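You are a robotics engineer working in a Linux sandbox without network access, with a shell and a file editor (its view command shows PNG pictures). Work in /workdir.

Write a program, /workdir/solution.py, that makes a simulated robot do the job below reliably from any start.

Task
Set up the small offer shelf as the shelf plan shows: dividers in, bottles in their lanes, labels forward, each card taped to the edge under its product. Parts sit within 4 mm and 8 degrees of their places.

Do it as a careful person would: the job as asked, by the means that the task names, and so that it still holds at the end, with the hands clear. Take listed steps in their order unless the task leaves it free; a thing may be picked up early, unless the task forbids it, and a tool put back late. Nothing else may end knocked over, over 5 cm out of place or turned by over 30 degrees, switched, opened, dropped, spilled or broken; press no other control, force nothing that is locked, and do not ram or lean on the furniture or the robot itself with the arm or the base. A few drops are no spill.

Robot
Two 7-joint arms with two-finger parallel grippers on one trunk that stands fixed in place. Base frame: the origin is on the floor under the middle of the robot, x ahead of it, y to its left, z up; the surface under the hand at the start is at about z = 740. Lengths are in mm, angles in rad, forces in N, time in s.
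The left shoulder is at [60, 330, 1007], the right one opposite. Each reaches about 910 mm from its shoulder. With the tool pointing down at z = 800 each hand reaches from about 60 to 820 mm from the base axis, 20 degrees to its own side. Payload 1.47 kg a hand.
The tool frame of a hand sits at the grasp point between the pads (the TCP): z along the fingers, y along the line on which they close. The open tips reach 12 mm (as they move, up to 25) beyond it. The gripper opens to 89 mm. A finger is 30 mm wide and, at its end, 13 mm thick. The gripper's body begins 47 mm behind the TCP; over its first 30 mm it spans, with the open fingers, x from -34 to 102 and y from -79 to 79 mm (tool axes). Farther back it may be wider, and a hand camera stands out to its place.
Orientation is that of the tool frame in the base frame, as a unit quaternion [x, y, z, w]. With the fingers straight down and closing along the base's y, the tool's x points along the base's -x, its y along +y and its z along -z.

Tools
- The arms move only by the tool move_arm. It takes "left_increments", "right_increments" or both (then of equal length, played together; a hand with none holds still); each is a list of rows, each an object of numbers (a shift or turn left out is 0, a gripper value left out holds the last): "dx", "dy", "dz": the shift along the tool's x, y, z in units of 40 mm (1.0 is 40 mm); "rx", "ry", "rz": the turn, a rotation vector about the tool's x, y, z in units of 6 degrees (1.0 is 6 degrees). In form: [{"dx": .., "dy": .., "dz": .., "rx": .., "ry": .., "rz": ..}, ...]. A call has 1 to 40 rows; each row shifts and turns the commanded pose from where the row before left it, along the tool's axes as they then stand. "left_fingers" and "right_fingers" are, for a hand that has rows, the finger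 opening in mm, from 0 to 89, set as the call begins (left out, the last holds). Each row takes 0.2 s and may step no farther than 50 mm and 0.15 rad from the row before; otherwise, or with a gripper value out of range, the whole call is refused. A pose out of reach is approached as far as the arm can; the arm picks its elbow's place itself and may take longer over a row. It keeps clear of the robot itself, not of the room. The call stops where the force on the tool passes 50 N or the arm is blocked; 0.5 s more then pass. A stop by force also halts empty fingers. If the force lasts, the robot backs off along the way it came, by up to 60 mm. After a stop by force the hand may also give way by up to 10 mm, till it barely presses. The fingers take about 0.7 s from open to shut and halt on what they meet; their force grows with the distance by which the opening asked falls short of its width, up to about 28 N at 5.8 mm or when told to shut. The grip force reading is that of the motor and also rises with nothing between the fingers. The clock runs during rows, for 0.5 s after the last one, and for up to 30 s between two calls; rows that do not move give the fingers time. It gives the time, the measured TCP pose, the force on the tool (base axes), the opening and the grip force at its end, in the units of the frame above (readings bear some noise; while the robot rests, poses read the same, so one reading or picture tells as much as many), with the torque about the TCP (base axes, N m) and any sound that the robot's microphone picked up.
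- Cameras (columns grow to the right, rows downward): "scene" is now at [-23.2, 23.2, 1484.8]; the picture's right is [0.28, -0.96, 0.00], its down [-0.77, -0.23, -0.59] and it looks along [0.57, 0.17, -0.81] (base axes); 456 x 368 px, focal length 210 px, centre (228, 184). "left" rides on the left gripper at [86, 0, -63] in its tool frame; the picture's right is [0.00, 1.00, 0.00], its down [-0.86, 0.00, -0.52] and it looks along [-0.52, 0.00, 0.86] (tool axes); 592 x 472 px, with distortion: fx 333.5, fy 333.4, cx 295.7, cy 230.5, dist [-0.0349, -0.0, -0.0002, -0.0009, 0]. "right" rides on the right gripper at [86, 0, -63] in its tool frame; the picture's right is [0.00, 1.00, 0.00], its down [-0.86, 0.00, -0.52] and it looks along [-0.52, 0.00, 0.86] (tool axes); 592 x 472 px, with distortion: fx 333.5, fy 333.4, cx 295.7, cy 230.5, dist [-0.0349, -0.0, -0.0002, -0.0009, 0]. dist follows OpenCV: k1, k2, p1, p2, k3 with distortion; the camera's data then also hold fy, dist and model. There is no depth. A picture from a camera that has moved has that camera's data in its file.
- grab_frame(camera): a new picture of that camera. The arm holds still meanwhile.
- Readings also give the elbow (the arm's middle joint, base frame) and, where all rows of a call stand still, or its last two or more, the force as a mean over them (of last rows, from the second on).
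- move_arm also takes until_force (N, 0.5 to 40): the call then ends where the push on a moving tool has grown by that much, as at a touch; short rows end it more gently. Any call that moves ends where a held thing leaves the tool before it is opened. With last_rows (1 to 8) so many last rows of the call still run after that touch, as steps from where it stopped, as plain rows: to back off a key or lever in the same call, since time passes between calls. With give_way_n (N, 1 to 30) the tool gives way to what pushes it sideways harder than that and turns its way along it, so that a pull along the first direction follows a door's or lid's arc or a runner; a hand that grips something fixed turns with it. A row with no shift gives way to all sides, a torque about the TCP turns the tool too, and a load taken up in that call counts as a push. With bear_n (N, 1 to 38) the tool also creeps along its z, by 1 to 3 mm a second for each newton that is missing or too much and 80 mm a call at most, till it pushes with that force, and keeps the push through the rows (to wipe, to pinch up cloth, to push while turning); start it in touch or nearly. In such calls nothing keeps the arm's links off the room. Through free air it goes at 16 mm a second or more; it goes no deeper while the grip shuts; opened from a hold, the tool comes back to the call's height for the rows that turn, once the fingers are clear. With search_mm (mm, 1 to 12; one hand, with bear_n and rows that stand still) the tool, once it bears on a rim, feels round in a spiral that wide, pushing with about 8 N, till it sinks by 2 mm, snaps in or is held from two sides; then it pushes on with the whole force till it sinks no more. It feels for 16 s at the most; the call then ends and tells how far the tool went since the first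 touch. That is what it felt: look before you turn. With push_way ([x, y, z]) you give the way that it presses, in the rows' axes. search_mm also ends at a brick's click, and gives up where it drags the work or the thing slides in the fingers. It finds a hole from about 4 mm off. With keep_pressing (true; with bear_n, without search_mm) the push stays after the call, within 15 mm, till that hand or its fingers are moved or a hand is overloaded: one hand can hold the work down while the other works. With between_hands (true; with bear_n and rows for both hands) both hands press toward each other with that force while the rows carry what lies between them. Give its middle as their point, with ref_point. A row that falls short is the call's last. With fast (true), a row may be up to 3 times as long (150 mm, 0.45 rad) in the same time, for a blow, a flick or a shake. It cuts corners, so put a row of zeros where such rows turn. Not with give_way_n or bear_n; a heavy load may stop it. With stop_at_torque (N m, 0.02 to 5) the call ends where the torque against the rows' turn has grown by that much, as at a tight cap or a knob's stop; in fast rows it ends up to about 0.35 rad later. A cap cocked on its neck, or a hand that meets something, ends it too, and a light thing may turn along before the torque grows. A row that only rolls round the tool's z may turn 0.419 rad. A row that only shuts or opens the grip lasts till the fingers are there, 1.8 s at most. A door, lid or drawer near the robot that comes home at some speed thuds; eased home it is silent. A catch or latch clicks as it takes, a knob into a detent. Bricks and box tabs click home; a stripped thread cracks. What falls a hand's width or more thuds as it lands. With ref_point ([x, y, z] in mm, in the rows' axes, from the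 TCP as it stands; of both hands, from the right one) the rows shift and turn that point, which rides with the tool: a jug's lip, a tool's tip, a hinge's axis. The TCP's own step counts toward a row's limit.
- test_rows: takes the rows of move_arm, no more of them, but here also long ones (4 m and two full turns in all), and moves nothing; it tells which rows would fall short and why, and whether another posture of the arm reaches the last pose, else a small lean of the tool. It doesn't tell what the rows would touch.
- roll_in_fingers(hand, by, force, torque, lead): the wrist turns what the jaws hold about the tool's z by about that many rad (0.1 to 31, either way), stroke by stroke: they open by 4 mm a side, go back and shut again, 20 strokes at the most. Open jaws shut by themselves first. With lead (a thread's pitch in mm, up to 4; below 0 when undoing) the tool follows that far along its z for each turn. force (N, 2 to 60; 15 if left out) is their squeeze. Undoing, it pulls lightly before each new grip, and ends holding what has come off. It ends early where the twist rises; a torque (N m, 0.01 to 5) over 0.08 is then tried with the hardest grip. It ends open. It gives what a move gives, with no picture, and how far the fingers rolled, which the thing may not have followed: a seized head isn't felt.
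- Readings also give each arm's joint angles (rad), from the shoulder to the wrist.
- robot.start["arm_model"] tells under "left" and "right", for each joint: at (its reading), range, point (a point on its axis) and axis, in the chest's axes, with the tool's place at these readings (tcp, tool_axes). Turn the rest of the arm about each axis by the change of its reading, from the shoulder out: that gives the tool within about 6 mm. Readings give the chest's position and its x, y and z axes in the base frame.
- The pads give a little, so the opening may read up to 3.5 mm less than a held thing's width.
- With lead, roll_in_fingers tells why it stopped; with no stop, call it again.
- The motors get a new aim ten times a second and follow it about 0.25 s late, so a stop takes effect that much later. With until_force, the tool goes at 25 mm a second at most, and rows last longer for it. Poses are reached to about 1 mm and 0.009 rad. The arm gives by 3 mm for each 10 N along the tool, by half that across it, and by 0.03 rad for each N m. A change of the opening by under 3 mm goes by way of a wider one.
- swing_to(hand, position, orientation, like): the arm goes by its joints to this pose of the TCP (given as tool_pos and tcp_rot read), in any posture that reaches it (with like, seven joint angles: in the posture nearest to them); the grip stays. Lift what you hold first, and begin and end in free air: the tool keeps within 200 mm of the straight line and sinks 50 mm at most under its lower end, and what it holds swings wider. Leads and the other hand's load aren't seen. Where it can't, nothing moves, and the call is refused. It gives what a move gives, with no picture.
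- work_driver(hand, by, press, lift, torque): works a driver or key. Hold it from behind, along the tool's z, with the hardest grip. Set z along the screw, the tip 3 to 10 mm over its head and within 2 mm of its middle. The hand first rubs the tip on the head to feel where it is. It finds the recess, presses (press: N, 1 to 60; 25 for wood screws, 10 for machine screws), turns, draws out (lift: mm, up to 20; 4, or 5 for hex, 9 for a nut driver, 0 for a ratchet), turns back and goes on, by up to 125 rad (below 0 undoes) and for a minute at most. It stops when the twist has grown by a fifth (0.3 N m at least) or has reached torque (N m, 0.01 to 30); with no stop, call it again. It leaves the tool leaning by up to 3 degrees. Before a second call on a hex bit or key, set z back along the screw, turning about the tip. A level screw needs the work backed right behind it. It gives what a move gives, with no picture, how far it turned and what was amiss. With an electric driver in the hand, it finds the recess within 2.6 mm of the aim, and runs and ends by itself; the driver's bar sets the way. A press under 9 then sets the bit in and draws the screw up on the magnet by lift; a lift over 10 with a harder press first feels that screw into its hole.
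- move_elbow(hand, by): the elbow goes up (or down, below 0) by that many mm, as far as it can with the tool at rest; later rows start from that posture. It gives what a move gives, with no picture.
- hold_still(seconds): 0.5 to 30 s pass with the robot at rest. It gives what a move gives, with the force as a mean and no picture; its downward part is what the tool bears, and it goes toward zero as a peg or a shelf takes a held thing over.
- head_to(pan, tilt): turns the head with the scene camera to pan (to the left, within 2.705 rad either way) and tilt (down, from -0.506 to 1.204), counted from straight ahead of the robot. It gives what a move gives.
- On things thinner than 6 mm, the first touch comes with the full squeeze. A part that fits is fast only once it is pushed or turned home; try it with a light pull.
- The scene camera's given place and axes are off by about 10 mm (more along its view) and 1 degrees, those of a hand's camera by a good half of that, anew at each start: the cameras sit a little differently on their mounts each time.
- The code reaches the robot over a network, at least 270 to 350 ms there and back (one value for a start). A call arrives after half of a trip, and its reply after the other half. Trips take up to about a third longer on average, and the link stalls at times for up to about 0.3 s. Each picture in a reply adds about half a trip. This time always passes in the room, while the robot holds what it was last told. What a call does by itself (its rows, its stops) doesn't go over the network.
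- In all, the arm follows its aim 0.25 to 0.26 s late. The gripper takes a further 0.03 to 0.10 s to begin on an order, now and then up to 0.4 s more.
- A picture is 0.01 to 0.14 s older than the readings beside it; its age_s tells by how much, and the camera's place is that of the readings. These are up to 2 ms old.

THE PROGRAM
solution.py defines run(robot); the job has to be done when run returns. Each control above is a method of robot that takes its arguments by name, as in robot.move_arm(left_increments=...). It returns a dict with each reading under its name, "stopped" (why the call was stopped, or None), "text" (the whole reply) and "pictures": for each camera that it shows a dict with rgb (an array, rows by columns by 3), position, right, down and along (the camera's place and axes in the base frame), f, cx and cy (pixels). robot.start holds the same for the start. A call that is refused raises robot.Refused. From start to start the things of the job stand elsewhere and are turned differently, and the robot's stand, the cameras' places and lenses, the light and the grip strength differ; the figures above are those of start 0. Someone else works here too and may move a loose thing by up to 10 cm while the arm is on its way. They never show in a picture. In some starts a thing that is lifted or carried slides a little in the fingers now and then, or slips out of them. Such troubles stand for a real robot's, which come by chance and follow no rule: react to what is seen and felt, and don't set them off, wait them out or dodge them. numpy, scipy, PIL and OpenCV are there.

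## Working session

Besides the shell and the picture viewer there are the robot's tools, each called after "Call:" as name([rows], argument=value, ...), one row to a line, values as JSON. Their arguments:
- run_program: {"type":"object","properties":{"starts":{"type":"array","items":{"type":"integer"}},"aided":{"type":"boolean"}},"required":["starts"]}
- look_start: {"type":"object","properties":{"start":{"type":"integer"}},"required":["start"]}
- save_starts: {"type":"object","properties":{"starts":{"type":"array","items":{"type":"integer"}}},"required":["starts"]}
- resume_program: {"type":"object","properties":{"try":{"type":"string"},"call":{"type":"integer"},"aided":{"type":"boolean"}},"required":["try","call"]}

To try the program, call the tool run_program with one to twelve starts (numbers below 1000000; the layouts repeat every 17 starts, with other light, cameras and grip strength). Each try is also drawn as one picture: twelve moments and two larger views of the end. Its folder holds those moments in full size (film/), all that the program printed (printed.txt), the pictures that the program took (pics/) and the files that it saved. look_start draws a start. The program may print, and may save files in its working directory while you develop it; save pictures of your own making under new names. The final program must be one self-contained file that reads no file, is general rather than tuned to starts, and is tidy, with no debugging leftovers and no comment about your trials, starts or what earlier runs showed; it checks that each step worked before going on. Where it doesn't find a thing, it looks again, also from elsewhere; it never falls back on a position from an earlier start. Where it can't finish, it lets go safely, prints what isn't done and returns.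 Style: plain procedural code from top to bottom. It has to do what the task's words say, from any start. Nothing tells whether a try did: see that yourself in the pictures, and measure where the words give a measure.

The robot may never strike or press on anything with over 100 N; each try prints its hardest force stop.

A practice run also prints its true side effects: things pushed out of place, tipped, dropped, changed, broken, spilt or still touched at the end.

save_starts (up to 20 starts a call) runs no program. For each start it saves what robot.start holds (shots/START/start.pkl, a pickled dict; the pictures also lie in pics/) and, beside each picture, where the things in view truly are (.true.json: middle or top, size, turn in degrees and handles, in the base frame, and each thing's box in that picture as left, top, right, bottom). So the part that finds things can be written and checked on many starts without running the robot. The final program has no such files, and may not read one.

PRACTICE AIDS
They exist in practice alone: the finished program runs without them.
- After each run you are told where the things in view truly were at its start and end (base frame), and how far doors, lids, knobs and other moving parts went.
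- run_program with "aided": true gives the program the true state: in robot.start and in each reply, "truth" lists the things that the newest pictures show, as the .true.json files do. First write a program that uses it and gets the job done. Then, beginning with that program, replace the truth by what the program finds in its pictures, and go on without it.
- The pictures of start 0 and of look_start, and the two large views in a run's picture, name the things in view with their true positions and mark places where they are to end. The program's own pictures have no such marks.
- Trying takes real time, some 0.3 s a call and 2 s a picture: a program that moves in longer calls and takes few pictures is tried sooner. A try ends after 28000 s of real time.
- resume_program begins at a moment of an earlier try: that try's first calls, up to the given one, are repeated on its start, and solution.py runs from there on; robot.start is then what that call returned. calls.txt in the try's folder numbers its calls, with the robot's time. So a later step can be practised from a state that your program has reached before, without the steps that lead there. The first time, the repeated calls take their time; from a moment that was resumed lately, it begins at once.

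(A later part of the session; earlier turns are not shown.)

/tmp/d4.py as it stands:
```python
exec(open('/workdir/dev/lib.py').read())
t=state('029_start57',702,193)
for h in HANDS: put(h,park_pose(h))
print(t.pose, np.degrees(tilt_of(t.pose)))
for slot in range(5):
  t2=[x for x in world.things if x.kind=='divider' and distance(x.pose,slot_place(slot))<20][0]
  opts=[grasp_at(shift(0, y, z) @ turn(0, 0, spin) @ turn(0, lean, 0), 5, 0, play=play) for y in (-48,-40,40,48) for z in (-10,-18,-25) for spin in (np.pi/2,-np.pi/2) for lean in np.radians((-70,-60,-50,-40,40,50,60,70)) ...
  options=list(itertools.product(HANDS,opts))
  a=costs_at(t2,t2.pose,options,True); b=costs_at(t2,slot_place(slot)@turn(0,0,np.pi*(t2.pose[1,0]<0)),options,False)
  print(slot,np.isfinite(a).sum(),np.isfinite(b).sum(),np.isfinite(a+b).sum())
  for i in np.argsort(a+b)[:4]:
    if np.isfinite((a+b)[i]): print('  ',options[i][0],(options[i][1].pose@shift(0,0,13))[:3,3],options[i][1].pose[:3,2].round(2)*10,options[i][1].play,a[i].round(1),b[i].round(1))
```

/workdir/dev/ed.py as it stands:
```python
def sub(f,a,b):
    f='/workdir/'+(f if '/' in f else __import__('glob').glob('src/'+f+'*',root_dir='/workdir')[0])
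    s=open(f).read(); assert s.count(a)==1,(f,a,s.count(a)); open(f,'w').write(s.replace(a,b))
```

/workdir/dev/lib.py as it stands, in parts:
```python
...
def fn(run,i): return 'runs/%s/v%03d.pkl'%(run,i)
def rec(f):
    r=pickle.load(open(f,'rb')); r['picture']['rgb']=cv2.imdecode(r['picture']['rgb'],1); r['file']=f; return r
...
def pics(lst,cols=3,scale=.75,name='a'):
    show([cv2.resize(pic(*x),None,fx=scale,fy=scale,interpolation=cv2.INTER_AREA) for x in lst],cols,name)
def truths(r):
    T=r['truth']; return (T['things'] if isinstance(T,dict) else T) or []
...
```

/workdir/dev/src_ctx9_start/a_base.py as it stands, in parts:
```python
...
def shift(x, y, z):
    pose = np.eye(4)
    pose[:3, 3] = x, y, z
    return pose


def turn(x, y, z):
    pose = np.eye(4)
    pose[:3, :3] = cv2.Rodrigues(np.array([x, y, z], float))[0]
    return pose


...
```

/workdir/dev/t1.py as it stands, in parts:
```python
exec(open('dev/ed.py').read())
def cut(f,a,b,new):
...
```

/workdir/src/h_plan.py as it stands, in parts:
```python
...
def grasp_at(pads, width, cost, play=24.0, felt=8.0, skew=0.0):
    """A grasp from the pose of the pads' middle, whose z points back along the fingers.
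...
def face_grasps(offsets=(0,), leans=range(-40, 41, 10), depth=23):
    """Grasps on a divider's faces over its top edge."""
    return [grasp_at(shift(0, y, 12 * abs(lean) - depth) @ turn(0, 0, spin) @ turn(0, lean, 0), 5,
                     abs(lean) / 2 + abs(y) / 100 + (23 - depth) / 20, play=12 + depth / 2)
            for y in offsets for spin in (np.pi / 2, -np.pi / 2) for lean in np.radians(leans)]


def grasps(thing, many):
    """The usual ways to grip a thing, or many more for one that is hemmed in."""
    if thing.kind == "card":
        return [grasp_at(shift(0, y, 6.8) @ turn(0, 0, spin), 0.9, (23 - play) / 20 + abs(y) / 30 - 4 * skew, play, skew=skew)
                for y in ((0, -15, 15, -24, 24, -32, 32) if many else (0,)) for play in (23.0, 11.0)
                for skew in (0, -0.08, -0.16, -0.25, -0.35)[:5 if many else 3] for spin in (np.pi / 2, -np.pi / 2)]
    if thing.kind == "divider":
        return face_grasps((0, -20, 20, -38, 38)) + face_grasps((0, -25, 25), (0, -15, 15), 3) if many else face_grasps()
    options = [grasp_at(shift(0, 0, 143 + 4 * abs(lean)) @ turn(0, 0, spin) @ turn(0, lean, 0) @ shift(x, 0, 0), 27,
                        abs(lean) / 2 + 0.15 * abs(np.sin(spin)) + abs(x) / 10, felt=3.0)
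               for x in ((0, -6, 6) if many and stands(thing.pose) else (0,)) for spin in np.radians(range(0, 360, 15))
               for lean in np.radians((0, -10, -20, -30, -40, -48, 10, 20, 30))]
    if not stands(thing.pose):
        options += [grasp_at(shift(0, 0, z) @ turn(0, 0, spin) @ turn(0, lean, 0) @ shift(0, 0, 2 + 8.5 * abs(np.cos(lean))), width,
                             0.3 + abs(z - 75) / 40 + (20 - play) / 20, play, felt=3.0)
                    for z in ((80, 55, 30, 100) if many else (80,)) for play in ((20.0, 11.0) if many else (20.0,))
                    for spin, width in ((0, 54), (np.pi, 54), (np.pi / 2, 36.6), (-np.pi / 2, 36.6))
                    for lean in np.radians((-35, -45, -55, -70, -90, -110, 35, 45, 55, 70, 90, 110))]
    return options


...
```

```bash
cd /workdir; export OMP_NUM_THREADS=1 OPENBLAS_NUM_THREADS=1; python3 - <<'E'
exec(open('dev/ed.py').read())
sub('h_plan','''        return face_grasps((0, -20, 20, -38, 38)) + face_grasps((0, -25, 25), (0, -15, 15), 3) if many else face_grasps()''',
'''        return face_grasps((0, -20, 20, -38, 38)) + face_grasps((0, -25, 25), (0, -15, 15), 3) + corner_grasps() if many else face_grasps()''')
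sub('h_plan','''def grasps(thing, many):''','''def corner_grasps():
    """Grasps on a divider's faces over a top corner."""
    return [grasp_at(shift(0, end * 46, -12) @ turn(-end * lean, 0, 0) @ turn(0, 0, spin), 5, 0.7 + (20 - play) / 40, play)
            for end in (-1, 1) for lean in np.radians((40, 55, 68)) for spin in (np.pi / 2, -np.pi / 2) for play in (20.0, 12.0)]


def grasps(thing, many):''')
E
head -3 /tmp/d4.py > /tmp/d5.py; echo "try_plan(t,slot_place(1),3,True)" >> /tmp/d5.py; python3 /tmp/d5.py; cat dev/t_fall.py | head -40;  grep -H "locate.*bottle" runs/02*/printed.txt | grep -v ", 0)"
```

```text
divider [ 85.6 115.   12.1] tilt 8 legs 6 1.0s
   2.18 right 5 [ 0.  54.4 -2. ] [ 0.  -0.6 -0.8] (array([ 78., 108.,  43.]), 0) True True 0.1s
exec(open('dev/lib.py').read())
import copy
kind=sys.argv[1]; seeds=[int(x) for x in sys.argv[2:]] if len(sys.argv)>4 else range(int(sys.argv[2]),int(sys.argv[3]))
runs=[r[5:] for r in sorted(glob.glob('runs/02[01]_*'))+sorted(glob.glob('runs/019_*')) if os.path.exists(r+'/survey.pkl')]
def park(h): put(h,park_pose(h)); world.opening[h]=40
def setup(seed):
    rng=np.random.default_rng(seed); run=runs[seed%len(runs)]
    at(run,16); restore(pickle.load(open('runs/%s/survey.pkl'%run,'rb'))); world.snags=[]
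    for h in HANDS: park(h)
    world.things=[t for t in world.things if t.pose is not None]
    k=rng.integers(0,5) if kind=='divider' else rng.integers(5,13)
    used=[]
    order=world.places[:5]+[world.places[5+i] for i in (3,7,2,6,1,5,0,4)]
    for p in order[:k+1]:
        c=[t for t in world.things if (t.kind,t.product)==(p.kind,p.product) and not any(t is u for u in used)]
        if not c: continue
        t=c[rng.integers(len(c))]; used.append(t); home=t.pose; t.pose=p.pose.copy()
    room=as_room(scenery(t)[1:]); balls=thing_balls(t); balls=np.vstack([balls,(balls[::2]+balls[1::2])/2, thing_balls(t)*(0,1,1,1)])
    for _ in range(999):
        u=rng.random()**2.5; xy=home[:2,3]*(1-u)+p.pose[:2,3]*u+rng.normal(size=2)*45
        g=float(ground_under(np.array([*xy,0]))); 
        pose=upright(*xy,g+(2.5 if kind=='divider' else 18.3),rng.random()*6.3)@turn(0,np.pi/2*rng.choice((-1,1)),0)@shift(*-np.array(MIDDLE[kind]))
        if gaps(carried(balls,[shift(0,0,1)@pose]),room).min()>0.5: break
    t.pose=pose
    return run,t,p
def play_out(t,p):
    log=[]
    for n in range(5):
        leg=choose_leg(t,p.pose)
        if leg is None: return False,log
        hand,g,end=leg
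        if end is None:
            world.load[hand],world.grasp[hand]=t,g; put(hand,shift(0,0,45)@t.pose@g.pose); world.reading[hand+'_width']=world.opening[hand]=g.width; o=OTHER[hand]
            for place,g2 in itertools.islice(meetings(hand,p.pose),12):
                if way_to(hand,place@g.pose) is not None: break
            else: world.load[hand]=None; return False,log+['no meeting']
            put(hand,place@g.pose)
            if way_to(o,backed_off(o,place@g2.pose),29) is None: world.load[hand]=None; return False,log+['no way to meeting']
            put(o,place@g2.pose); world.load[hand]=None; world.load[o],world.grasp[o]=t,g2; world.reading[o+'_width']=world.opening[o]=5
            world.opening[hand]=g.width+12; put(hand,backed_off(hand,world.aim[hand]))
runs/021_start10/printed.txt:  v13 locate toilet gel bottle no
runs/021_start3/printed.txt:  v96 locate floor wash bottle ([650.0, 266.0, 756.0], 91)
runs/023_start22/printed.txt:  v93 locate toilet gel bottle no
runs/023_start22/printed.txt:  v96 locate toilet gel bottle no
runs/023_start22/printed.txt:  v99 locate toilet gel bottle no
runs/023_start22/printed.txt:  v102 locate toilet gel bottle no
runs/023_start22/printed.txt:  v105 locate toilet gel bottle no
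runs/023_start22/printed.txt:  v108 locate toilet gel bottle no
runs/023_start22/printed.txt:  v111 locate toilet gel bottle no
runs/023_start22/printed.txt:  v114 locate toilet gel bottle no
runs/023_start22/printed.txt:  v130 locate toilet gel bottle no
runs/023_start22/printed.txt:  v133 locate toilet gel bottle no
runs/023_start22/printed.txt:  v136 locate toilet gel bottle no
runs/023_start22/printed.txt:  v139 locate toilet gel bottle no
runs/023_start22/printed.txt:  v142 locate toilet gel bottle no
runs/023_start22/printed.txt:  v145 locate toilet gel bottle no
runs/023_start22/printed.txt:  v148 locate toilet gel bottle no
runs/023_start22/printed.txt:  v151 locate toilet gel bottle no
runs/026_start43/printed.txt:  v13 locate bath cleaner bottle no
runs/026_start43/printed.txt:  v16 locate bath cleaner bottle no
runs/026_start43/printed.txt:  v19 locate bath cleaner bottle no
runs/026_start43/printed.txt:  v22 locate bath cleaner bottle no
runs/026_start43/printed.txt:  v25 locate bath cleaner bottle no
runs/029_start53/printed.txt:  v86 locate toilet gel bottle no
runs/029_start53/printed.txt:  v89 locate toilet gel bottle ([647.0, 120.0, 758.0], 90)
runs/029_start53/printed.txt:  v93 locate toilet gel bottle ([547.0, 181.0, 758.0], 90)
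runs/029_start57/printed.txt:  v57 locate surface cleaner bottle no
runs/029_start57/printed.txt:  v60 locate surface cleaner bottle no
runs/029_start57/printed.txt:  v63 locate surface cleaner bottle no
runs/029_start57/printed.txt:  v66 locate surface cleaner bottle no
runs/029_start57/printed.txt:  v69 locate surface cleaner bottle no
runs/029_start57/printed.txt:  v72 locate surface cleaner bottle ([476.0, 64.0, 859.0], 89)
runs/029_start59/printed.txt:  v73 locate toilet gel bottle ([423.0, 63.0, 757.0], 91)
```

```bash
cd /workdir; export OMP_NUM_THREADS=1 OPENBLAS_NUM_THREADS=1; grep "locate v8[69]\|locate v93" runs/029_start53/moves.txt; grep "locate v9\|locate v10" runs/023_start22/moves.txt;  python3 - <<'E'
exec(open('/workdir/dev/lib.py').read())
pics([('029_start53',i) for i in (84,85,86,87,88,89,90,92)]+[('023_start22',i) for i in (91,92,93,95)],4,.7)
for run,i,p in (('029_start53',86,'toilet'),('029_start53',89,'toilet'),('023_start22',93,'toilet'),('023_start22',96,'toilet'),('029_start57',57,'surface')):
    print(run,i,[(t['centre'],t.get('tilt'),t['yaw']) for t in truths(rec(fn(run,i))) if p in t['name'] and 'bottle' in t['name']])
E
```

```text
## locate v86 toilet gel bottle 0.38 0.23 False
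## locate v89 toilet gel bottle 0.83 0.23 ([647.0, 120.2, 757.9], 90)
## locate v93 toilet gel bottle 0.82 0.48 ([546.7, 181.1, 758.4], 90)
## locate v93 toilet gel bottle None False
## locate v96 toilet gel bottle None False
## locate v99 toilet gel bottle None False
## locate v102 toilet gel bottle None False
## locate v105 toilet gel bottle None False
## locate v108 toilet gel bottle None False
029_start53 86 [([648.0, 120.0, 758.0], 90, -96.0), ([398.0, 113.0, 816.0], 0, 145.0)]
029_start53 89 [([648.0, 120.0, 758.0], 90, -96.0), ([398.0, 113.0, 816.0], 0, 145.0)]
023_start22 93 [([206.0, 681.0, 18.0], 90, -91.0), ([528.0, 355.0, 816.0], 0, -15.0)]
023_start22 96 [([206.0, 681.0, 18.0], 90, -91.0), ([528.0, 355.0, 816.0], 0, -15.0)]
029_start57 57 [([326.0, 389.0, 816.0], 0, 67.0), ([472.0, 68.0, 863.0], 90, 68.0)]
```

View /workdir/pics/a.png

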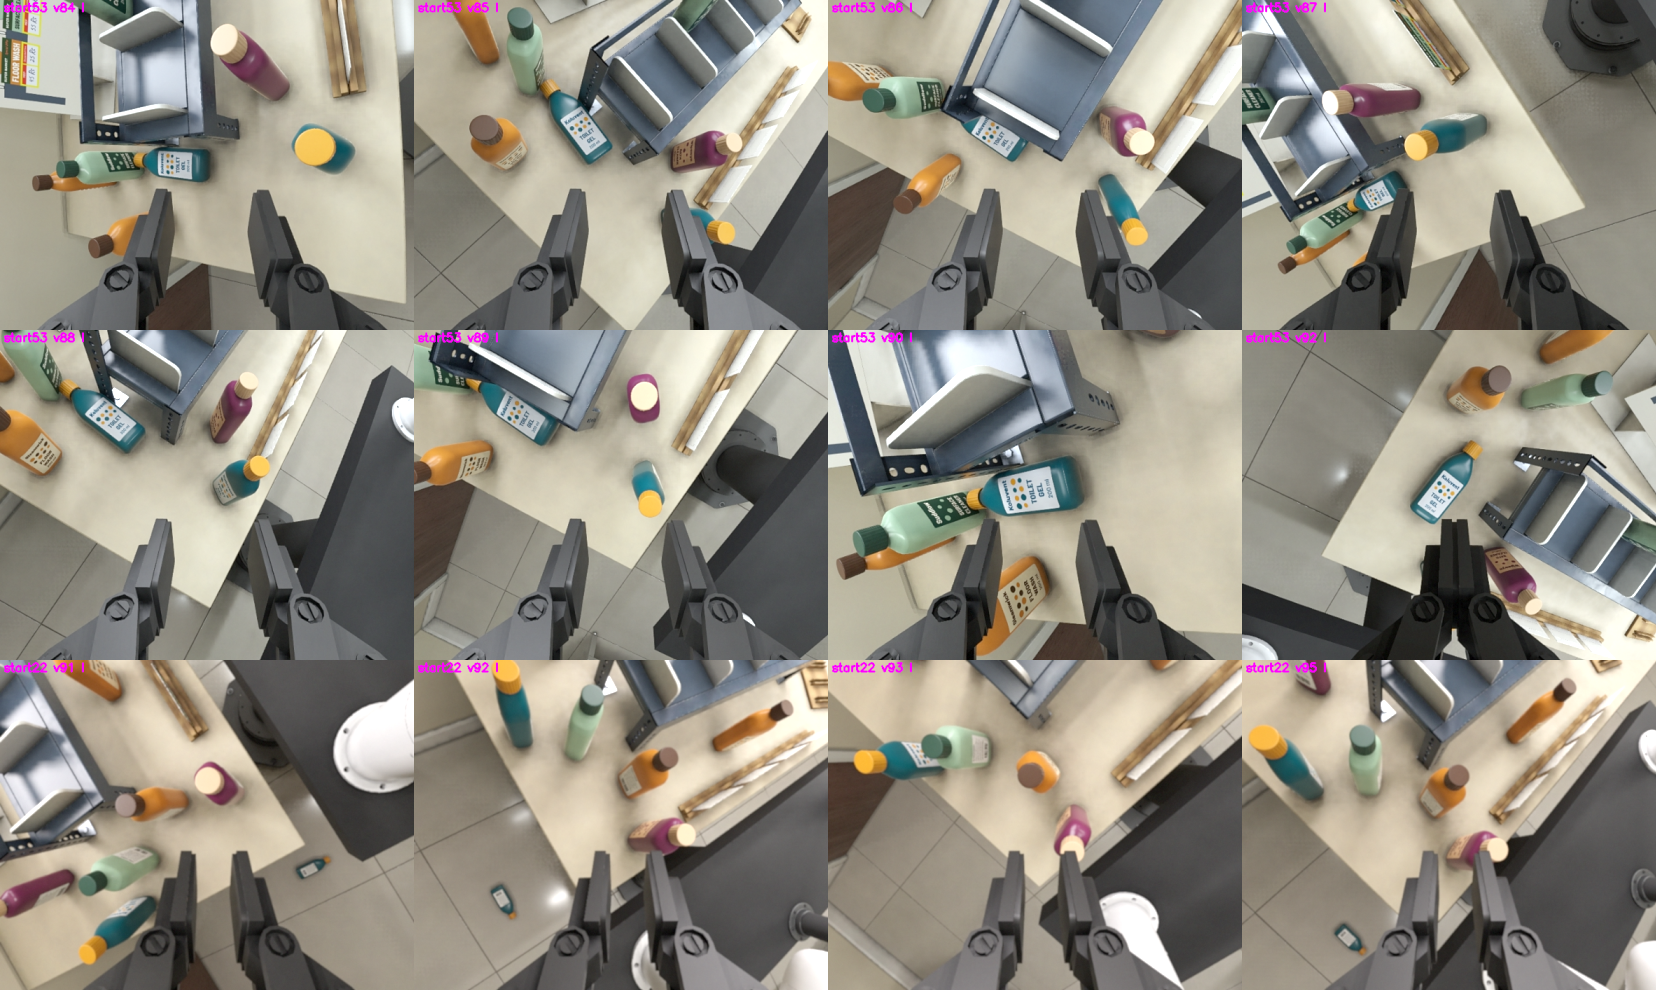

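```bash
cd /workdir; ls; wc -l src/*.py; cat build.sh; ls dev; ls runs 2>/dev/null | tail -20
```

```text
__pycache__
build.sh
dev
pics
runs
shots
solution.py
src
start0
t_truth.py
    92 src/a_base.py
   100 src/b_arm.py
   305 src/c_motion.py
   121 src/d_camera.py
   123 src/e_shelf.py
   146 src/f_colour.py
   145 src/g_fit.py
   324 src/g_hunt.py
   318 src/h_plan.py
   306 src/i_handle.py
   167 src/j_job.py
  2147 total
#!/bin/bash
# build.sh extra-files... : joins src/*.py and the given files into solution.py
cd /workdir && cat src/[a-z]_*.py "$@" > solution.py && python3 -m py_compile solution.py && wc -l solution.py
aided_run.py
base0.py
cal0.npy
cam0.py
ed.py
fake.py
fit_label.py
fit_shape.py
fit_shape2.py
kin0.py
lib.py
mk_labels.py
mont.py
mot0.py
only_survey.py
plan_all.sh
src_ctx8_start
src_ctx9_start
survey_run.py
t1.py
t2.py
t3.py
t_all.py
t_cal.py
t_card.py
t_confirm.py
t_fall.py
t_gap.py
t_hand.py
t_label.py
t_lean.py
t_moved.py
t_plan.py
t_survey.py
t_table.py
tail_log.py
x1.py
x_base.py
x_drop.py
x_glue.py
x_glue2.py
x_hand.py
x_touch.py
x_until.py
025_start28
026_start34
026_start35
026_start38
026_start40
026_start41
026_start42
026_start43
026_start45
027_start46
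027_start47
027_start48
027_start49
028_start46
029_start52
029_start53
029_start54
029_start57
029_start59
029_start60
```

```bash
cd /workdir; cat src/a_base.py src/b_arm.py src/c_motion.py
```

```text
"""Sets up the offer shelf: dividers into the slots, bottles into the lanes, cards onto the edge.

Lengths are in mm. A pose is a 4 x 4 matrix in the base frame. The shelf's frame lies in the middle
of the deck's front edge, with x to the back, y to the left and z up. A thing's frame has the same
axes once the thing is in its place; it lies in a bottle's foot and in a plate's top edge.
"""
import functools
import itertools
from types import SimpleNamespace

import cv2
import numpy as np
from scipy.ndimage import gaussian_filter1d
from scipy.optimize import least_squares
from scipy.sparse.csgraph import dijkstra
from scipy.spatial import KDTree
from scipy.spatial.transform import Rotation

HANDS = ("left", "right")
SIDE = {"left": 1, "right": -1}
OTHER = {"left": "right", "right": "left"}
PRODUCTS = ("floor wash", "surface cleaner", "bath cleaner", "toilet gel")

TABLE_Z = 740.0
DECK_HEIGHT = 104.4
DECK_DEPTH, DECK_HALF, POST_HALF = 148.9, 238.0, 242.0
PITCH, SLOT_X = 108.0, 78.0

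world = SimpleNamespace()


# ---------------------------------------------------------------- geometry

def unit(vector):
    return np.asarray(vector, float) / np.linalg.norm(vector)


def wrap(angle):
    return (angle + np.pi) % (2 * np.pi) - np.pi


def shift(x, y, z):
    pose = np.eye(4)
    pose[:3, 3] = x, y, z
    return pose


def turn(x, y, z):
    pose = np.eye(4)
    pose[:3, :3] = cv2.Rodrigues(np.array([x, y, z], float))[0]
    return pose


def upright(x, y, z, yaw):
    return shift(x, y, z) @ turn(0, 0, yaw)


def inverse(pose):
    return np.linalg.inv(pose)


def apply(pose, points):
    return np.asarray(points, float) @ pose[:3, :3].T + pose[:3, 3]


def rotation_vector(pose):
    return Rotation.from_matrix(pose[:3, :3]).as_rotvec()


def yaw_of(pose):
    return np.arctan2(pose[1, 0] - pose[0, 1], pose[0, 0] + pose[1, 1])


def tilt_of(pose):
    return np.arccos(np.clip(pose[2, 2], -1, 1))


def distance(first, second):
    return np.linalg.norm(first[:3, 3] - second[:3, 3])


def angle_between(first, second):
    return np.linalg.norm(rotation_vector(inverse(first) @ second))


def grid(*axes):
    return np.stack(np.meshgrid(*axes, indexing="ij"), -1).reshape(-1, len(axes)).astype(float)


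DOWN = turn(np.pi, 0, 0)


# ---------------------------------------------------------------- the arms' reach

def load_arms(start):
    chest = np.eye(4)
    chest[:3, :3], chest[:3, 3] = np.transpose(start["chest axes"]), start["chest position"]
    world.arm = {}
    for hand in HANDS:
        model = start["arm_model"][hand]
        axes = np.array([unit(chest[:3, :3] @ axis) for axis in model["axis"]])
        tool = turn(*Rotation.from_matrix(chest[:3, :3] @ np.transpose(model["tool_axes"])).as_rotvec())
        tool[:3, 3] = apply(chest, model["tcp"])
        points = apply(chest, model["point"])
        cross = np.array([np.cross(np.eye(3), axis) for axis in axes])
        world.arm[hand] = SimpleNamespace(
            zero=np.array(model["at"]), limits=np.transpose(model["range"]), points=points, axes=axes,
            cross=cross, cross2=cross @ cross, tool=tool, shoulder=points[0])


def forward(hand, joints):
    """The tool's pose, and a point on each joint's axis with that axis."""
    arm = world.arm[hand]
    angles = (joints - arm.zero)[:, None, None]
    turns = np.eye(3) + np.sin(angles) * arm.cross + (1 - np.cos(angles)) * arm.cross2
    links = np.tile(np.eye(4), (7, 1, 1))
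    links[:, :3, :3], links[:, :3, 3] = turns, arm.points - (turns @ arm.points[..., None])[..., 0]
    for i in range(1, 7):
        links[i] = links[i - 1] @ links[i]
    points = (links[:, :3, :3] @ arm.points[..., None])[..., 0] + links[:, :3, 3]
    return links[6] @ arm.tool, points, (links[:, :3, :3] @ arm.axes[..., None])[..., 0]


def solve_joints(hand, pose, joints, spare=0.06):
    """The joints nearest to the given ones that reach the pose, or None."""
    low, high = world.arm[hand].limits
    for _ in range(25):
        tool, points, axes = forward(hand, joints)
        miss = np.concatenate([pose[:3, 3] - tool[:3, 3], 200 * cv2.Rodrigues(pose[:3, :3] @ tool[:3, :3].T)[0][:, 0]])
        if miss @ miss < 0.25:
            return joints if np.all((joints > low + spare) & (joints < high - spare)) else None
        jacobian = np.vstack([np.cross(axes, tool[:3, 3] - points).T, 200 * axes.T])
        step = jacobian.T @ np.linalg.solve(jacobian @ jacobian.T + 25 * np.eye(6), miss)
        joints = joints + step * min(1, 0.35 / np.abs(step).max())
    return None


def bearing(hand, point):
    way = point - world.arm[hand].shoulder
    return np.arctan2(way[1], way[0])


def lean_and_roll(hand, pose):
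    """The tool's lean from straight down, and its roll from the camera facing away from the shoulder."""
    axis = np.array([pose[1, 2], -pose[0, 2], 0])
    size = np.linalg.norm(axis)
    lean = axis / max(size, 1e-9) * np.arctan2(size, -pose[2, 2])
    side = turn(*-lean)[:3, :3] @ pose[:3, 0]
    return lean, wrap(np.arctan2(side[1], side[0]) - bearing(hand, pose[:3, 3] - 200 * pose[:3, 2]))


def stretch(hand, pose):
    """How far the wrist is from the shoulder; the straight arm spans 649 mm."""
    way = pose[:3, 3] - 247 * pose[:3, 2] - world.arm[hand].shoulder
    along = way @ pose[:3, 2]
    return np.hypot(along, np.sqrt(max(way @ way - along ** 2, 0)) - 76)


def easy_joints(hand, pose, bend=-0.45):
    """The joints that reach the pose with the elbow up and the wrist bent so far, well within their ranges; or None."""
    roll = lean_and_roll(hand, pose)[1]
    if not 190 < stretch(hand, pose) < 644 or abs(roll) > 2.75:
        return None
    guess = [-SIDE[hand] * bearing(hand, pose[:3, 3] - 200 * pose[:3, 2]), 0.2, 0, 1.6, 0, 1.3, SIDE[hand] * roll]
    joints = solve_joints(hand, pose, np.array(guess), spare=0.25)
    return joints if joints is not None and bend < joints[5] < 2.7 and abs(joints[4]) < 1.7 else None


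def between(hand, start, goal, step=40.0):
    """Poses along the straight line, rolling the way round that the last joint allows."""
    (lean0, roll0), (lean1, roll1) = lean_and_roll(hand, start), lean_and_roll(hand, goal)
    yaw0 = roll0 + bearing(hand, start[:3, 3] - 200 * start[:3, 2])
    yaw1 = roll1 + bearing(hand, goal[:3, 3] - 200 * goal[:3, 2])
    if abs(wrap(yaw1 - yaw0)) < 0.3:
        yaw1 = yaw0 + wrap(yaw1 - yaw0)
    count = int(max(distance(start, goal) / step, (np.linalg.norm(lean1 - lean0) + abs(yaw1 - yaw0)) / 0.13)) + 1
    return [shift(*(start[:3, 3] * (1 - t) + goal[:3, 3] * t)) @ turn(*(lean0 * (1 - t) + lean1 * t))
            @ turn(0, 0, yaw0 * (1 - t) + yaw1 * t) @ DOWN for t in np.arange(1, count + 1) / count]


def follow(hand, poses, joints):
    """The joints that the arm goes through along the poses, or None where it cannot follow."""
    track = []
    for pose in poses:
        after = solve_joints(hand, pose, joints) if stretch(hand, pose) < 647 else None
        if after is None or np.abs(after - joints).max() > 0.45:
            return None
        joints = after
        track.append(joints)
    return track


# ---------------------------------------------------------------- room to move in

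def box(pose, low, high):
    low, high = np.array(low, float), np.array(high, float)
    return pose @ shift(*(low + high) / 2), np.abs(high - low) / 2


def boxes_of(thing, pose):
    if thing.kind == "bottle":
        return [box(pose, (-18.5, -27, 0), (18.5, 27, 122)), box(pose, (-13.5, -13.5, 122), (13.5, 13.5, 153))]
    if thing.kind == "divider":
        return [box(pose, (-2.5, -55.5, -55), (2.5, 55.5, 0))]
    return [box(pose, (-0.5, -45, -64), (0.5, 45, 0))]


def shelf_boxes():
    return [box(world.shelf, low, high) for low, high in (
        ((0, -POST_HALF, -DECK_HEIGHT), (DECK_DEPTH, POST_HALF, 0)), ((145, -DECK_HALF, 38), (150, DECK_HALF, 59)),
        ((122, -POST_HALF, 0), (151, -222, 63)), ((122, 222, 0), (151, POST_HALF, 63)))]


def as_room(boxes):
    return np.array([inverse(pose) for pose, _ in boxes]), np.array([half for _, half in boxes])


def loose_boxes(without=None):
    """The plan and the things whose places are known, apart from those in the hands."""
    found = [] if world.plan is None else [box(world.plan, (-3, -213, -34), (60, 213, 270))]
    for thing in world.things:
        if thing.pose is not None and all(thing is not left_out for left_out in (without, *world.load.values())):
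            found += boxes_of(thing, thing.pose)
    return found


def scenery(without=None):
    """The table, the robot's neck, the shelf, the wall behind it and all that is known to stand about."""
    base = np.eye(4)
    found = [box(base, (-500, -1200, 0), (1500, 1200, TABLE_Z)), box(base, (-90, -60, 0), (30, 60, 1600))]
    if world.shelf is not None:
        found += shelf_boxes() + [box(world.shelf, (500, -900, -99), (600, 900, 900))]
    return found + world.stands + loose_boxes(without)


def obstacles(without=None):
    """Everything that an arm must not touch, with the space that it has not yet seen into."""
    return as_room(scenery(without) + world.unseen)


def hand_boxes(hand):
    tool, half = pose_of(hand), world.reading[hand + "_width"] / 2
    return [box(tool, (-16, side * half, -30), (16, side * (half + 14), 26)) for side in (-1, 1)] + [
        box(tool, low, high) for low, high in (
            ((-18, -half - 34, -50), (18, half + 34, -20)), ((-38, -54, -290), (38, 54, -44)),
            ((-10, -88, -88), (10, 88, -42)), ((-58, -19, -130), (112, 19, -62)))]


def hand_balls(opening):
    """The gripper with its camera as balls: x, y, z and radius in the tool's frame."""
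    half, link = opening / 2, -17 - opening / 6
    side = np.vstack([
        grid((-9, 9), (half + 6.5,), (18,), (7,)), grid((-9, 9), (half + 8,), (6, -7, -20), (7,)),
        grid((0,), (half + 23, half + 34.5), (link,), (6,)), [(0, half + 32, link - 15, 9)],
        grid((0,), (half + 19,), (-36, -55), (15,)), grid((-18, 0, 18), (43.5,), (-53.5,), (7,)),
        grid((-13, 13), (10, 32), (-58.5,), (12,)), grid((0,), (20,), (-80, -105), (32,)), [(0, 14, -145, 38)]])
    return np.vstack([side, side * (1, -1, 1, 1), grid((0,), (0,), (-195, -240), (48,)),
                      [(-37, 0, -93, 23), (-37, 0, -110, 22), (94, 0, -81, 23), (58, 0, -110, 20)]])


def thing_balls(thing, pose=np.eye(4)):
    """Points all over a thing, as balls of no size."""
    if thing.kind == "bottle":
        points = rings(tuple((z, 18.7, 27.3) for z in range(0, 116, 23)) + CAP[:2])[::5]
    else:
        middle, half = boxes_of(thing, np.eye(4))[0]
        points = apply(middle, grid((-1, 1), np.linspace(-1, 1, 5), np.linspace(-1, 1, 4)) * half)
    return np.pad(apply(pose, points), ((0, 0), (0, 1)))


def carried(balls, poses):
    poses = np.asarray(poses)
    centres = balls[:, :3] @ poses[:, :3, :3].transpose(0, 2, 1) + poses[:, None, :3, 3]
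    return np.concatenate([centres, np.broadcast_to(balls[:, 3:], centres.shape[:2] + (1,))], -1)


def link_balls(hand, joints):
    points = forward(hand, joints)[1]
    centres = np.vstack([np.linspace(points[1], points[3], 5)[1:], np.linspace(points[3], points[4], 7)[1:]])
    return np.pad(centres, ((0, 0), (0, 1)), constant_values=58)


def other_arm(hand):
    other = OTHER[hand]
    stand = [np.append(world.arm[other].shoulder - (0, 0, down), 70) for down in (0, 100, 200)]
    return np.vstack([stand, link_balls(other, joints_of(other)), carried(balls_of(other), [pose_of(other)])[0]])


def balls_of(hand):
    balls = hand_balls(max(world.reading[hand + "_width"], world.opening[hand]))
    return balls if world.load[hand] is None else np.vstack([balls, thing_balls(world.load[hand], inverse(world.grasp[hand].pose))])


def gaps(balls, room, arm=None):
    """How far each ball is from the nearest obstacle; the other arm counts as 30 mm thicker than it is."""
    x, y, z, radius = flat = balls.reshape(-1, 4).T.astype(np.float32)
    frames, halves = (part.astype(np.float32) for part in room)
    beyond = [np.abs(frames[:, i, :3] @ flat[:3] + frames[:, i, 3:]) - halves[:, i, None] for i in range(3)]
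    gap = np.sqrt(sum(np.maximum(each, 0) ** 2 for each in beyond).min(0))
    if arm is not None:
        ax, ay, az, thick = arm.T.astype(np.float32)[..., None]
        gap = np.minimum(gap, (np.sqrt((x - ax) ** 2 + (y - ay) ** 2 + (z - az) ** 2) - thick - 30).min(0))
    return (gap - radius).reshape(balls.shape[:-1])


def depths(eye, ways, room):
    """How far along each way from the eye, in its own lengths, the first obstacle lies."""
    start = (room[0][:, :3, :3] @ eye + room[0][:, :3, 3]).astype(np.float32)
    enter, leave = -np.inf, np.inf
    for i in range(3):
        way = room[0][:, i, :3].astype(np.float32) @ ways.T.astype(np.float32) + 1e-9
        near, far = ((side * room[1][:, i] - start[:, i]).astype(np.float32)[:, None] / way for side in (-1, 1))
        enter, leave = np.maximum(enter, np.minimum(near, far)), np.minimum(leave, np.maximum(near, far))
    return np.where((enter < leave) & (leave > 0), enter, 1e4).min(0)


def in_sight(eye, points, room):
    return depths(eye, points - eye, room) > 0.985


def within_reach(hand, pose, pivot, leans=range(0, 46, 5), limit=630):
    """The pose, leaned about the pivot (a point of the tool) until the arm reaches it; or None."""
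    point = apply(pose, pivot)
    way = bearing(hand, point)
    for lean in np.radians(leans):
        leaned = shift(*point) @ turn(lean * np.sin(way), -lean * np.cos(way), 0) @ shift(*-point) @ pose
        if stretch(hand, leaned) < limit:
            return leaned
    return None


def detours(hand, start, goal, pivot, hazard):
    """Lists of poses to go by: the shortest first, counting each stretch of the pivot's way by the hazard there."""
    rng = np.random.default_rng(0)
    ends = [apply(pose, pivot) for pose in (start, goal)]
    middle = between(hand, start, goal)
    middle = middle[(len(middle) - 1) // 2]
    ways = []
    for i in range(400 if hazard is None else 1200):
        level = np.interp(rng.random() ** (1 if hazard is None else 3), (0, 1), (max(ends[0][2], ends[1][2]), 1230))
        stray = rng.normal(size=(3, 2)) * np.array([[40], [130], [40]]) * (rng.random((3, 1)) < (i > 20) * 0.5)
        vias = [shift(*offset, level - apply(pose, pivot)[2]) @ pose for pose, offset in zip((start, middle, goal), stray)]
        vias = [via for via, kept in zip(vias, rng.random(3) < 0.8) if kept and i]
        points = np.array([ends[0]] + [apply(via, pivot) for via in vias] + [ends[1]])
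        weights = 1 if hazard is None else hazard(np.linspace(points[:-1], points[1:], 12).reshape(-1, 3)).reshape(12, -1).mean(0)
        ways.append(((weights * np.linalg.norm(np.diff(points, axis=0), axis=1)).sum() + 15 * len(vias), vias))
    for _, vias in sorted(ways, key=lambda way: way[0]):
        vias = [within_reach(hand, via, pivot) for via in vias]
        if all(via is not None for via in vias):
            yield vias


def route(hand, start, goal, joints, balls, room, step, hazard=None, pivot=None):
    """Poses from start to goal that the arm can follow with 25 mm to spare, or nearly as much as the ends leave."""
    arm = other_arm(hand)
    pivot = np.array([0, 0, balls[:, 2].max()]) if pivot is None else pivot
    ends = carried(balls, [start, goal])
    at_ends = gaps(ends, room, arm).min(1)
    at_ends = np.minimum(0.75 * at_ends, at_ends - 1)
    for_links = np.minimum(15, gaps(link_balls(hand, joints), room, arm) - 10)

    def free(poses):
        swept = carried(balls, poses)
        gone = np.linalg.norm(swept[:, None, :, :2] - ends[..., :2], axis=3)
        return np.all(gaps(swept, room, arm) >= np.minimum(25, (at_ends[:, None] + 0.1 * gone).min(1)))

    for vias in itertools.islice(detours(hand, start, goal, pivot, hazard), 400):
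        legs = list(itertools.pairwise([start, *vias, goal]))
        poses = [pose for leg in legs for pose in between(hand, *leg, step)]
        if min(np.hypot(*(pose[:2, 3] - world.arm[hand].shoulder[:2])) for pose in poses) < 150 or not free(poses[::3]):
            continue
        track = follow(hand, poses, joints) if free([pose for leg in legs for pose in between(hand, *leg, 10)]) else None
        if track and np.all(gaps(np.array([link_balls(hand, q) for q in track]), room, arm) > for_links):
            return poses
    return None


# ---------------------------------------------------------------- moving

def pose_of(hand):
    pose = shift(*world.reading[hand + "_tool_pos"])
    pose[:3, :3] = Rotation.from_quat(world.reading[hand + "_tcp_rot"]).as_matrix()
    return pose


def joints_of(hand):
    return np.array(world.reading[hand + "_joint angles"], float)


def play(hand, poses, fingers=None, rest=2, **options):
    """Moves the hand through the poses; gives why it was stopped, or None."""
    rows = []
    for pose in poses:
        step = inverse(world.aim[hand]) @ pose
        values = np.concatenate([step[:3, 3] / 40, rotation_vector(step) / np.radians(6)])
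        rows.append(dict(zip(("dx", "dy", "dz", "rx", "ry", "rz"), map(float, values))))
        world.aim[hand] = pose
    rows += [{"dx": 0.0}] * rest
    if fingers is not None:
        options[hand + "_fingers"] = world.opening[hand] = float(fingers)
    for first in range(0, len(rows), 40):
        world.reading = world.robot.move_arm(**{hand + "_increments": rows[first:first + 40]}, **options)
        stopped = world.reading["stopped"] or ("out of reach" if "out of reach" in world.reading["text"] else None)
        if stopped:
            world.aim[hand] = pose_of(hand)
            return stopped
    return None


def glide(hand, goal, step=20.0, **options):
    return play(hand, between(hand, world.aim[hand], goal, step), **options)


def nudge(hand, way, step=20.0, **options):
    return glide(hand, shift(*way) @ world.aim[hand], step, **options)


def set_fingers(hand, opening):
    play(hand, [], opening, rest=2 + int(abs(opening - world.reading[hand + "_width"]) / 22))


def settle(hand, goal, within=0.7):
    """Corrects the aim until the measured pose is the goal."""
    for gain in (1, 0.8, 0.7, 0.6, 0.5, 0.5):
        miss = goal[:3, 3] - pose_of(hand)[:3, 3]
        twist = rotation_vector(goal @ inverse(pose_of(hand)))
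        if np.linalg.norm(miss) < within and np.linalg.norm(twist) < 0.008:
            return
        aim = turn(*gain * twist) @ world.aim[hand]
        aim[:3, 3] = world.aim[hand][:3, 3] + gain * miss
        must(glide(hand, aim, 10.0))


def must(stopped):
    if stopped:
        raise RuntimeError(f"a move was stopped: {stopped}")


def swing(hand, goal):
    """Takes the empty hand by its joints to the goal, in the easy posture. False if that would not be through free air."""
    easy = easy_joints(hand, goal)
    swept = carried(balls_of(hand), [forward(hand, q)[0] for q in np.linspace(joints_of(hand), easy, 24)])
    if world.load[hand] is not None or gaps(swept, obstacles(), other_arm(hand)).min() < 55:
        return False
    try:
        world.reading = world.robot.swing_to(hand=hand, position=goal[:3, 3].tolist(), like=easy.tolist(),
                                             orientation=Rotation.from_matrix(goal[:3, :3]).as_quat().tolist())
    except world.robot.Refused:
        return False
    world.aim[hand] = pose_of(hand)
    return True


def straighten_arm(hand):
    """Brings the elbow back up and the joints back toward the middle of their ranges, where they have drifted."""
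    easy = easy_joints(hand, pose_of(hand), 0.3)
    if easy is None or np.abs(easy - joints_of(hand)).max() < 0.55:
        return
    swing(hand, pose_of(hand))
    if forward(hand, easy)[1][3, 2] - forward(hand, joints_of(hand))[1][3, 2] > 20:
        world.reading = world.robot.move_elbow(hand=hand, by=300)
    world.aim[hand] = pose_of(hand)


def way_to(hand, goal, fingers=None):
    balls = balls_of(hand) if fingers is None else np.vstack([balls_of(hand), hand_balls(fingers)])
    step = 45.0 if world.load[hand] is None else 20.0
    return route(hand, world.aim[hand], goal, joints_of(hand), balls, obstacles(), step)


def travel(hand, goal, fingers=None):
    """Takes the hand to the goal, clear of everything known."""
    poses = way_to(hand, goal, fingers)
    if poses is None:
        straighten_arm(hand)
        poses = way_to(hand, goal, fingers)
    if poses is None and not is_parked(hand) and swing(hand, park_pose(hand)):
        poses = way_to(hand, goal, fingers)
    if poses is None:
        raise RuntimeError(f"the {hand} hand finds no free way")
    must(play(hand, poses, fingers, rest=3))


def park_pose(hand):
    return shift(380, SIDE[hand] * 560, 1130) @ turn(0, 0, SIDE[hand] * 0.6) @ DOWN


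def is_parked(hand):
    return distance(world.aim[hand], park_pose(hand)) < 10


def park(hand):
    if not is_parked(hand):
        travel(hand, park_pose(hand))
        straighten_arm(hand)
```

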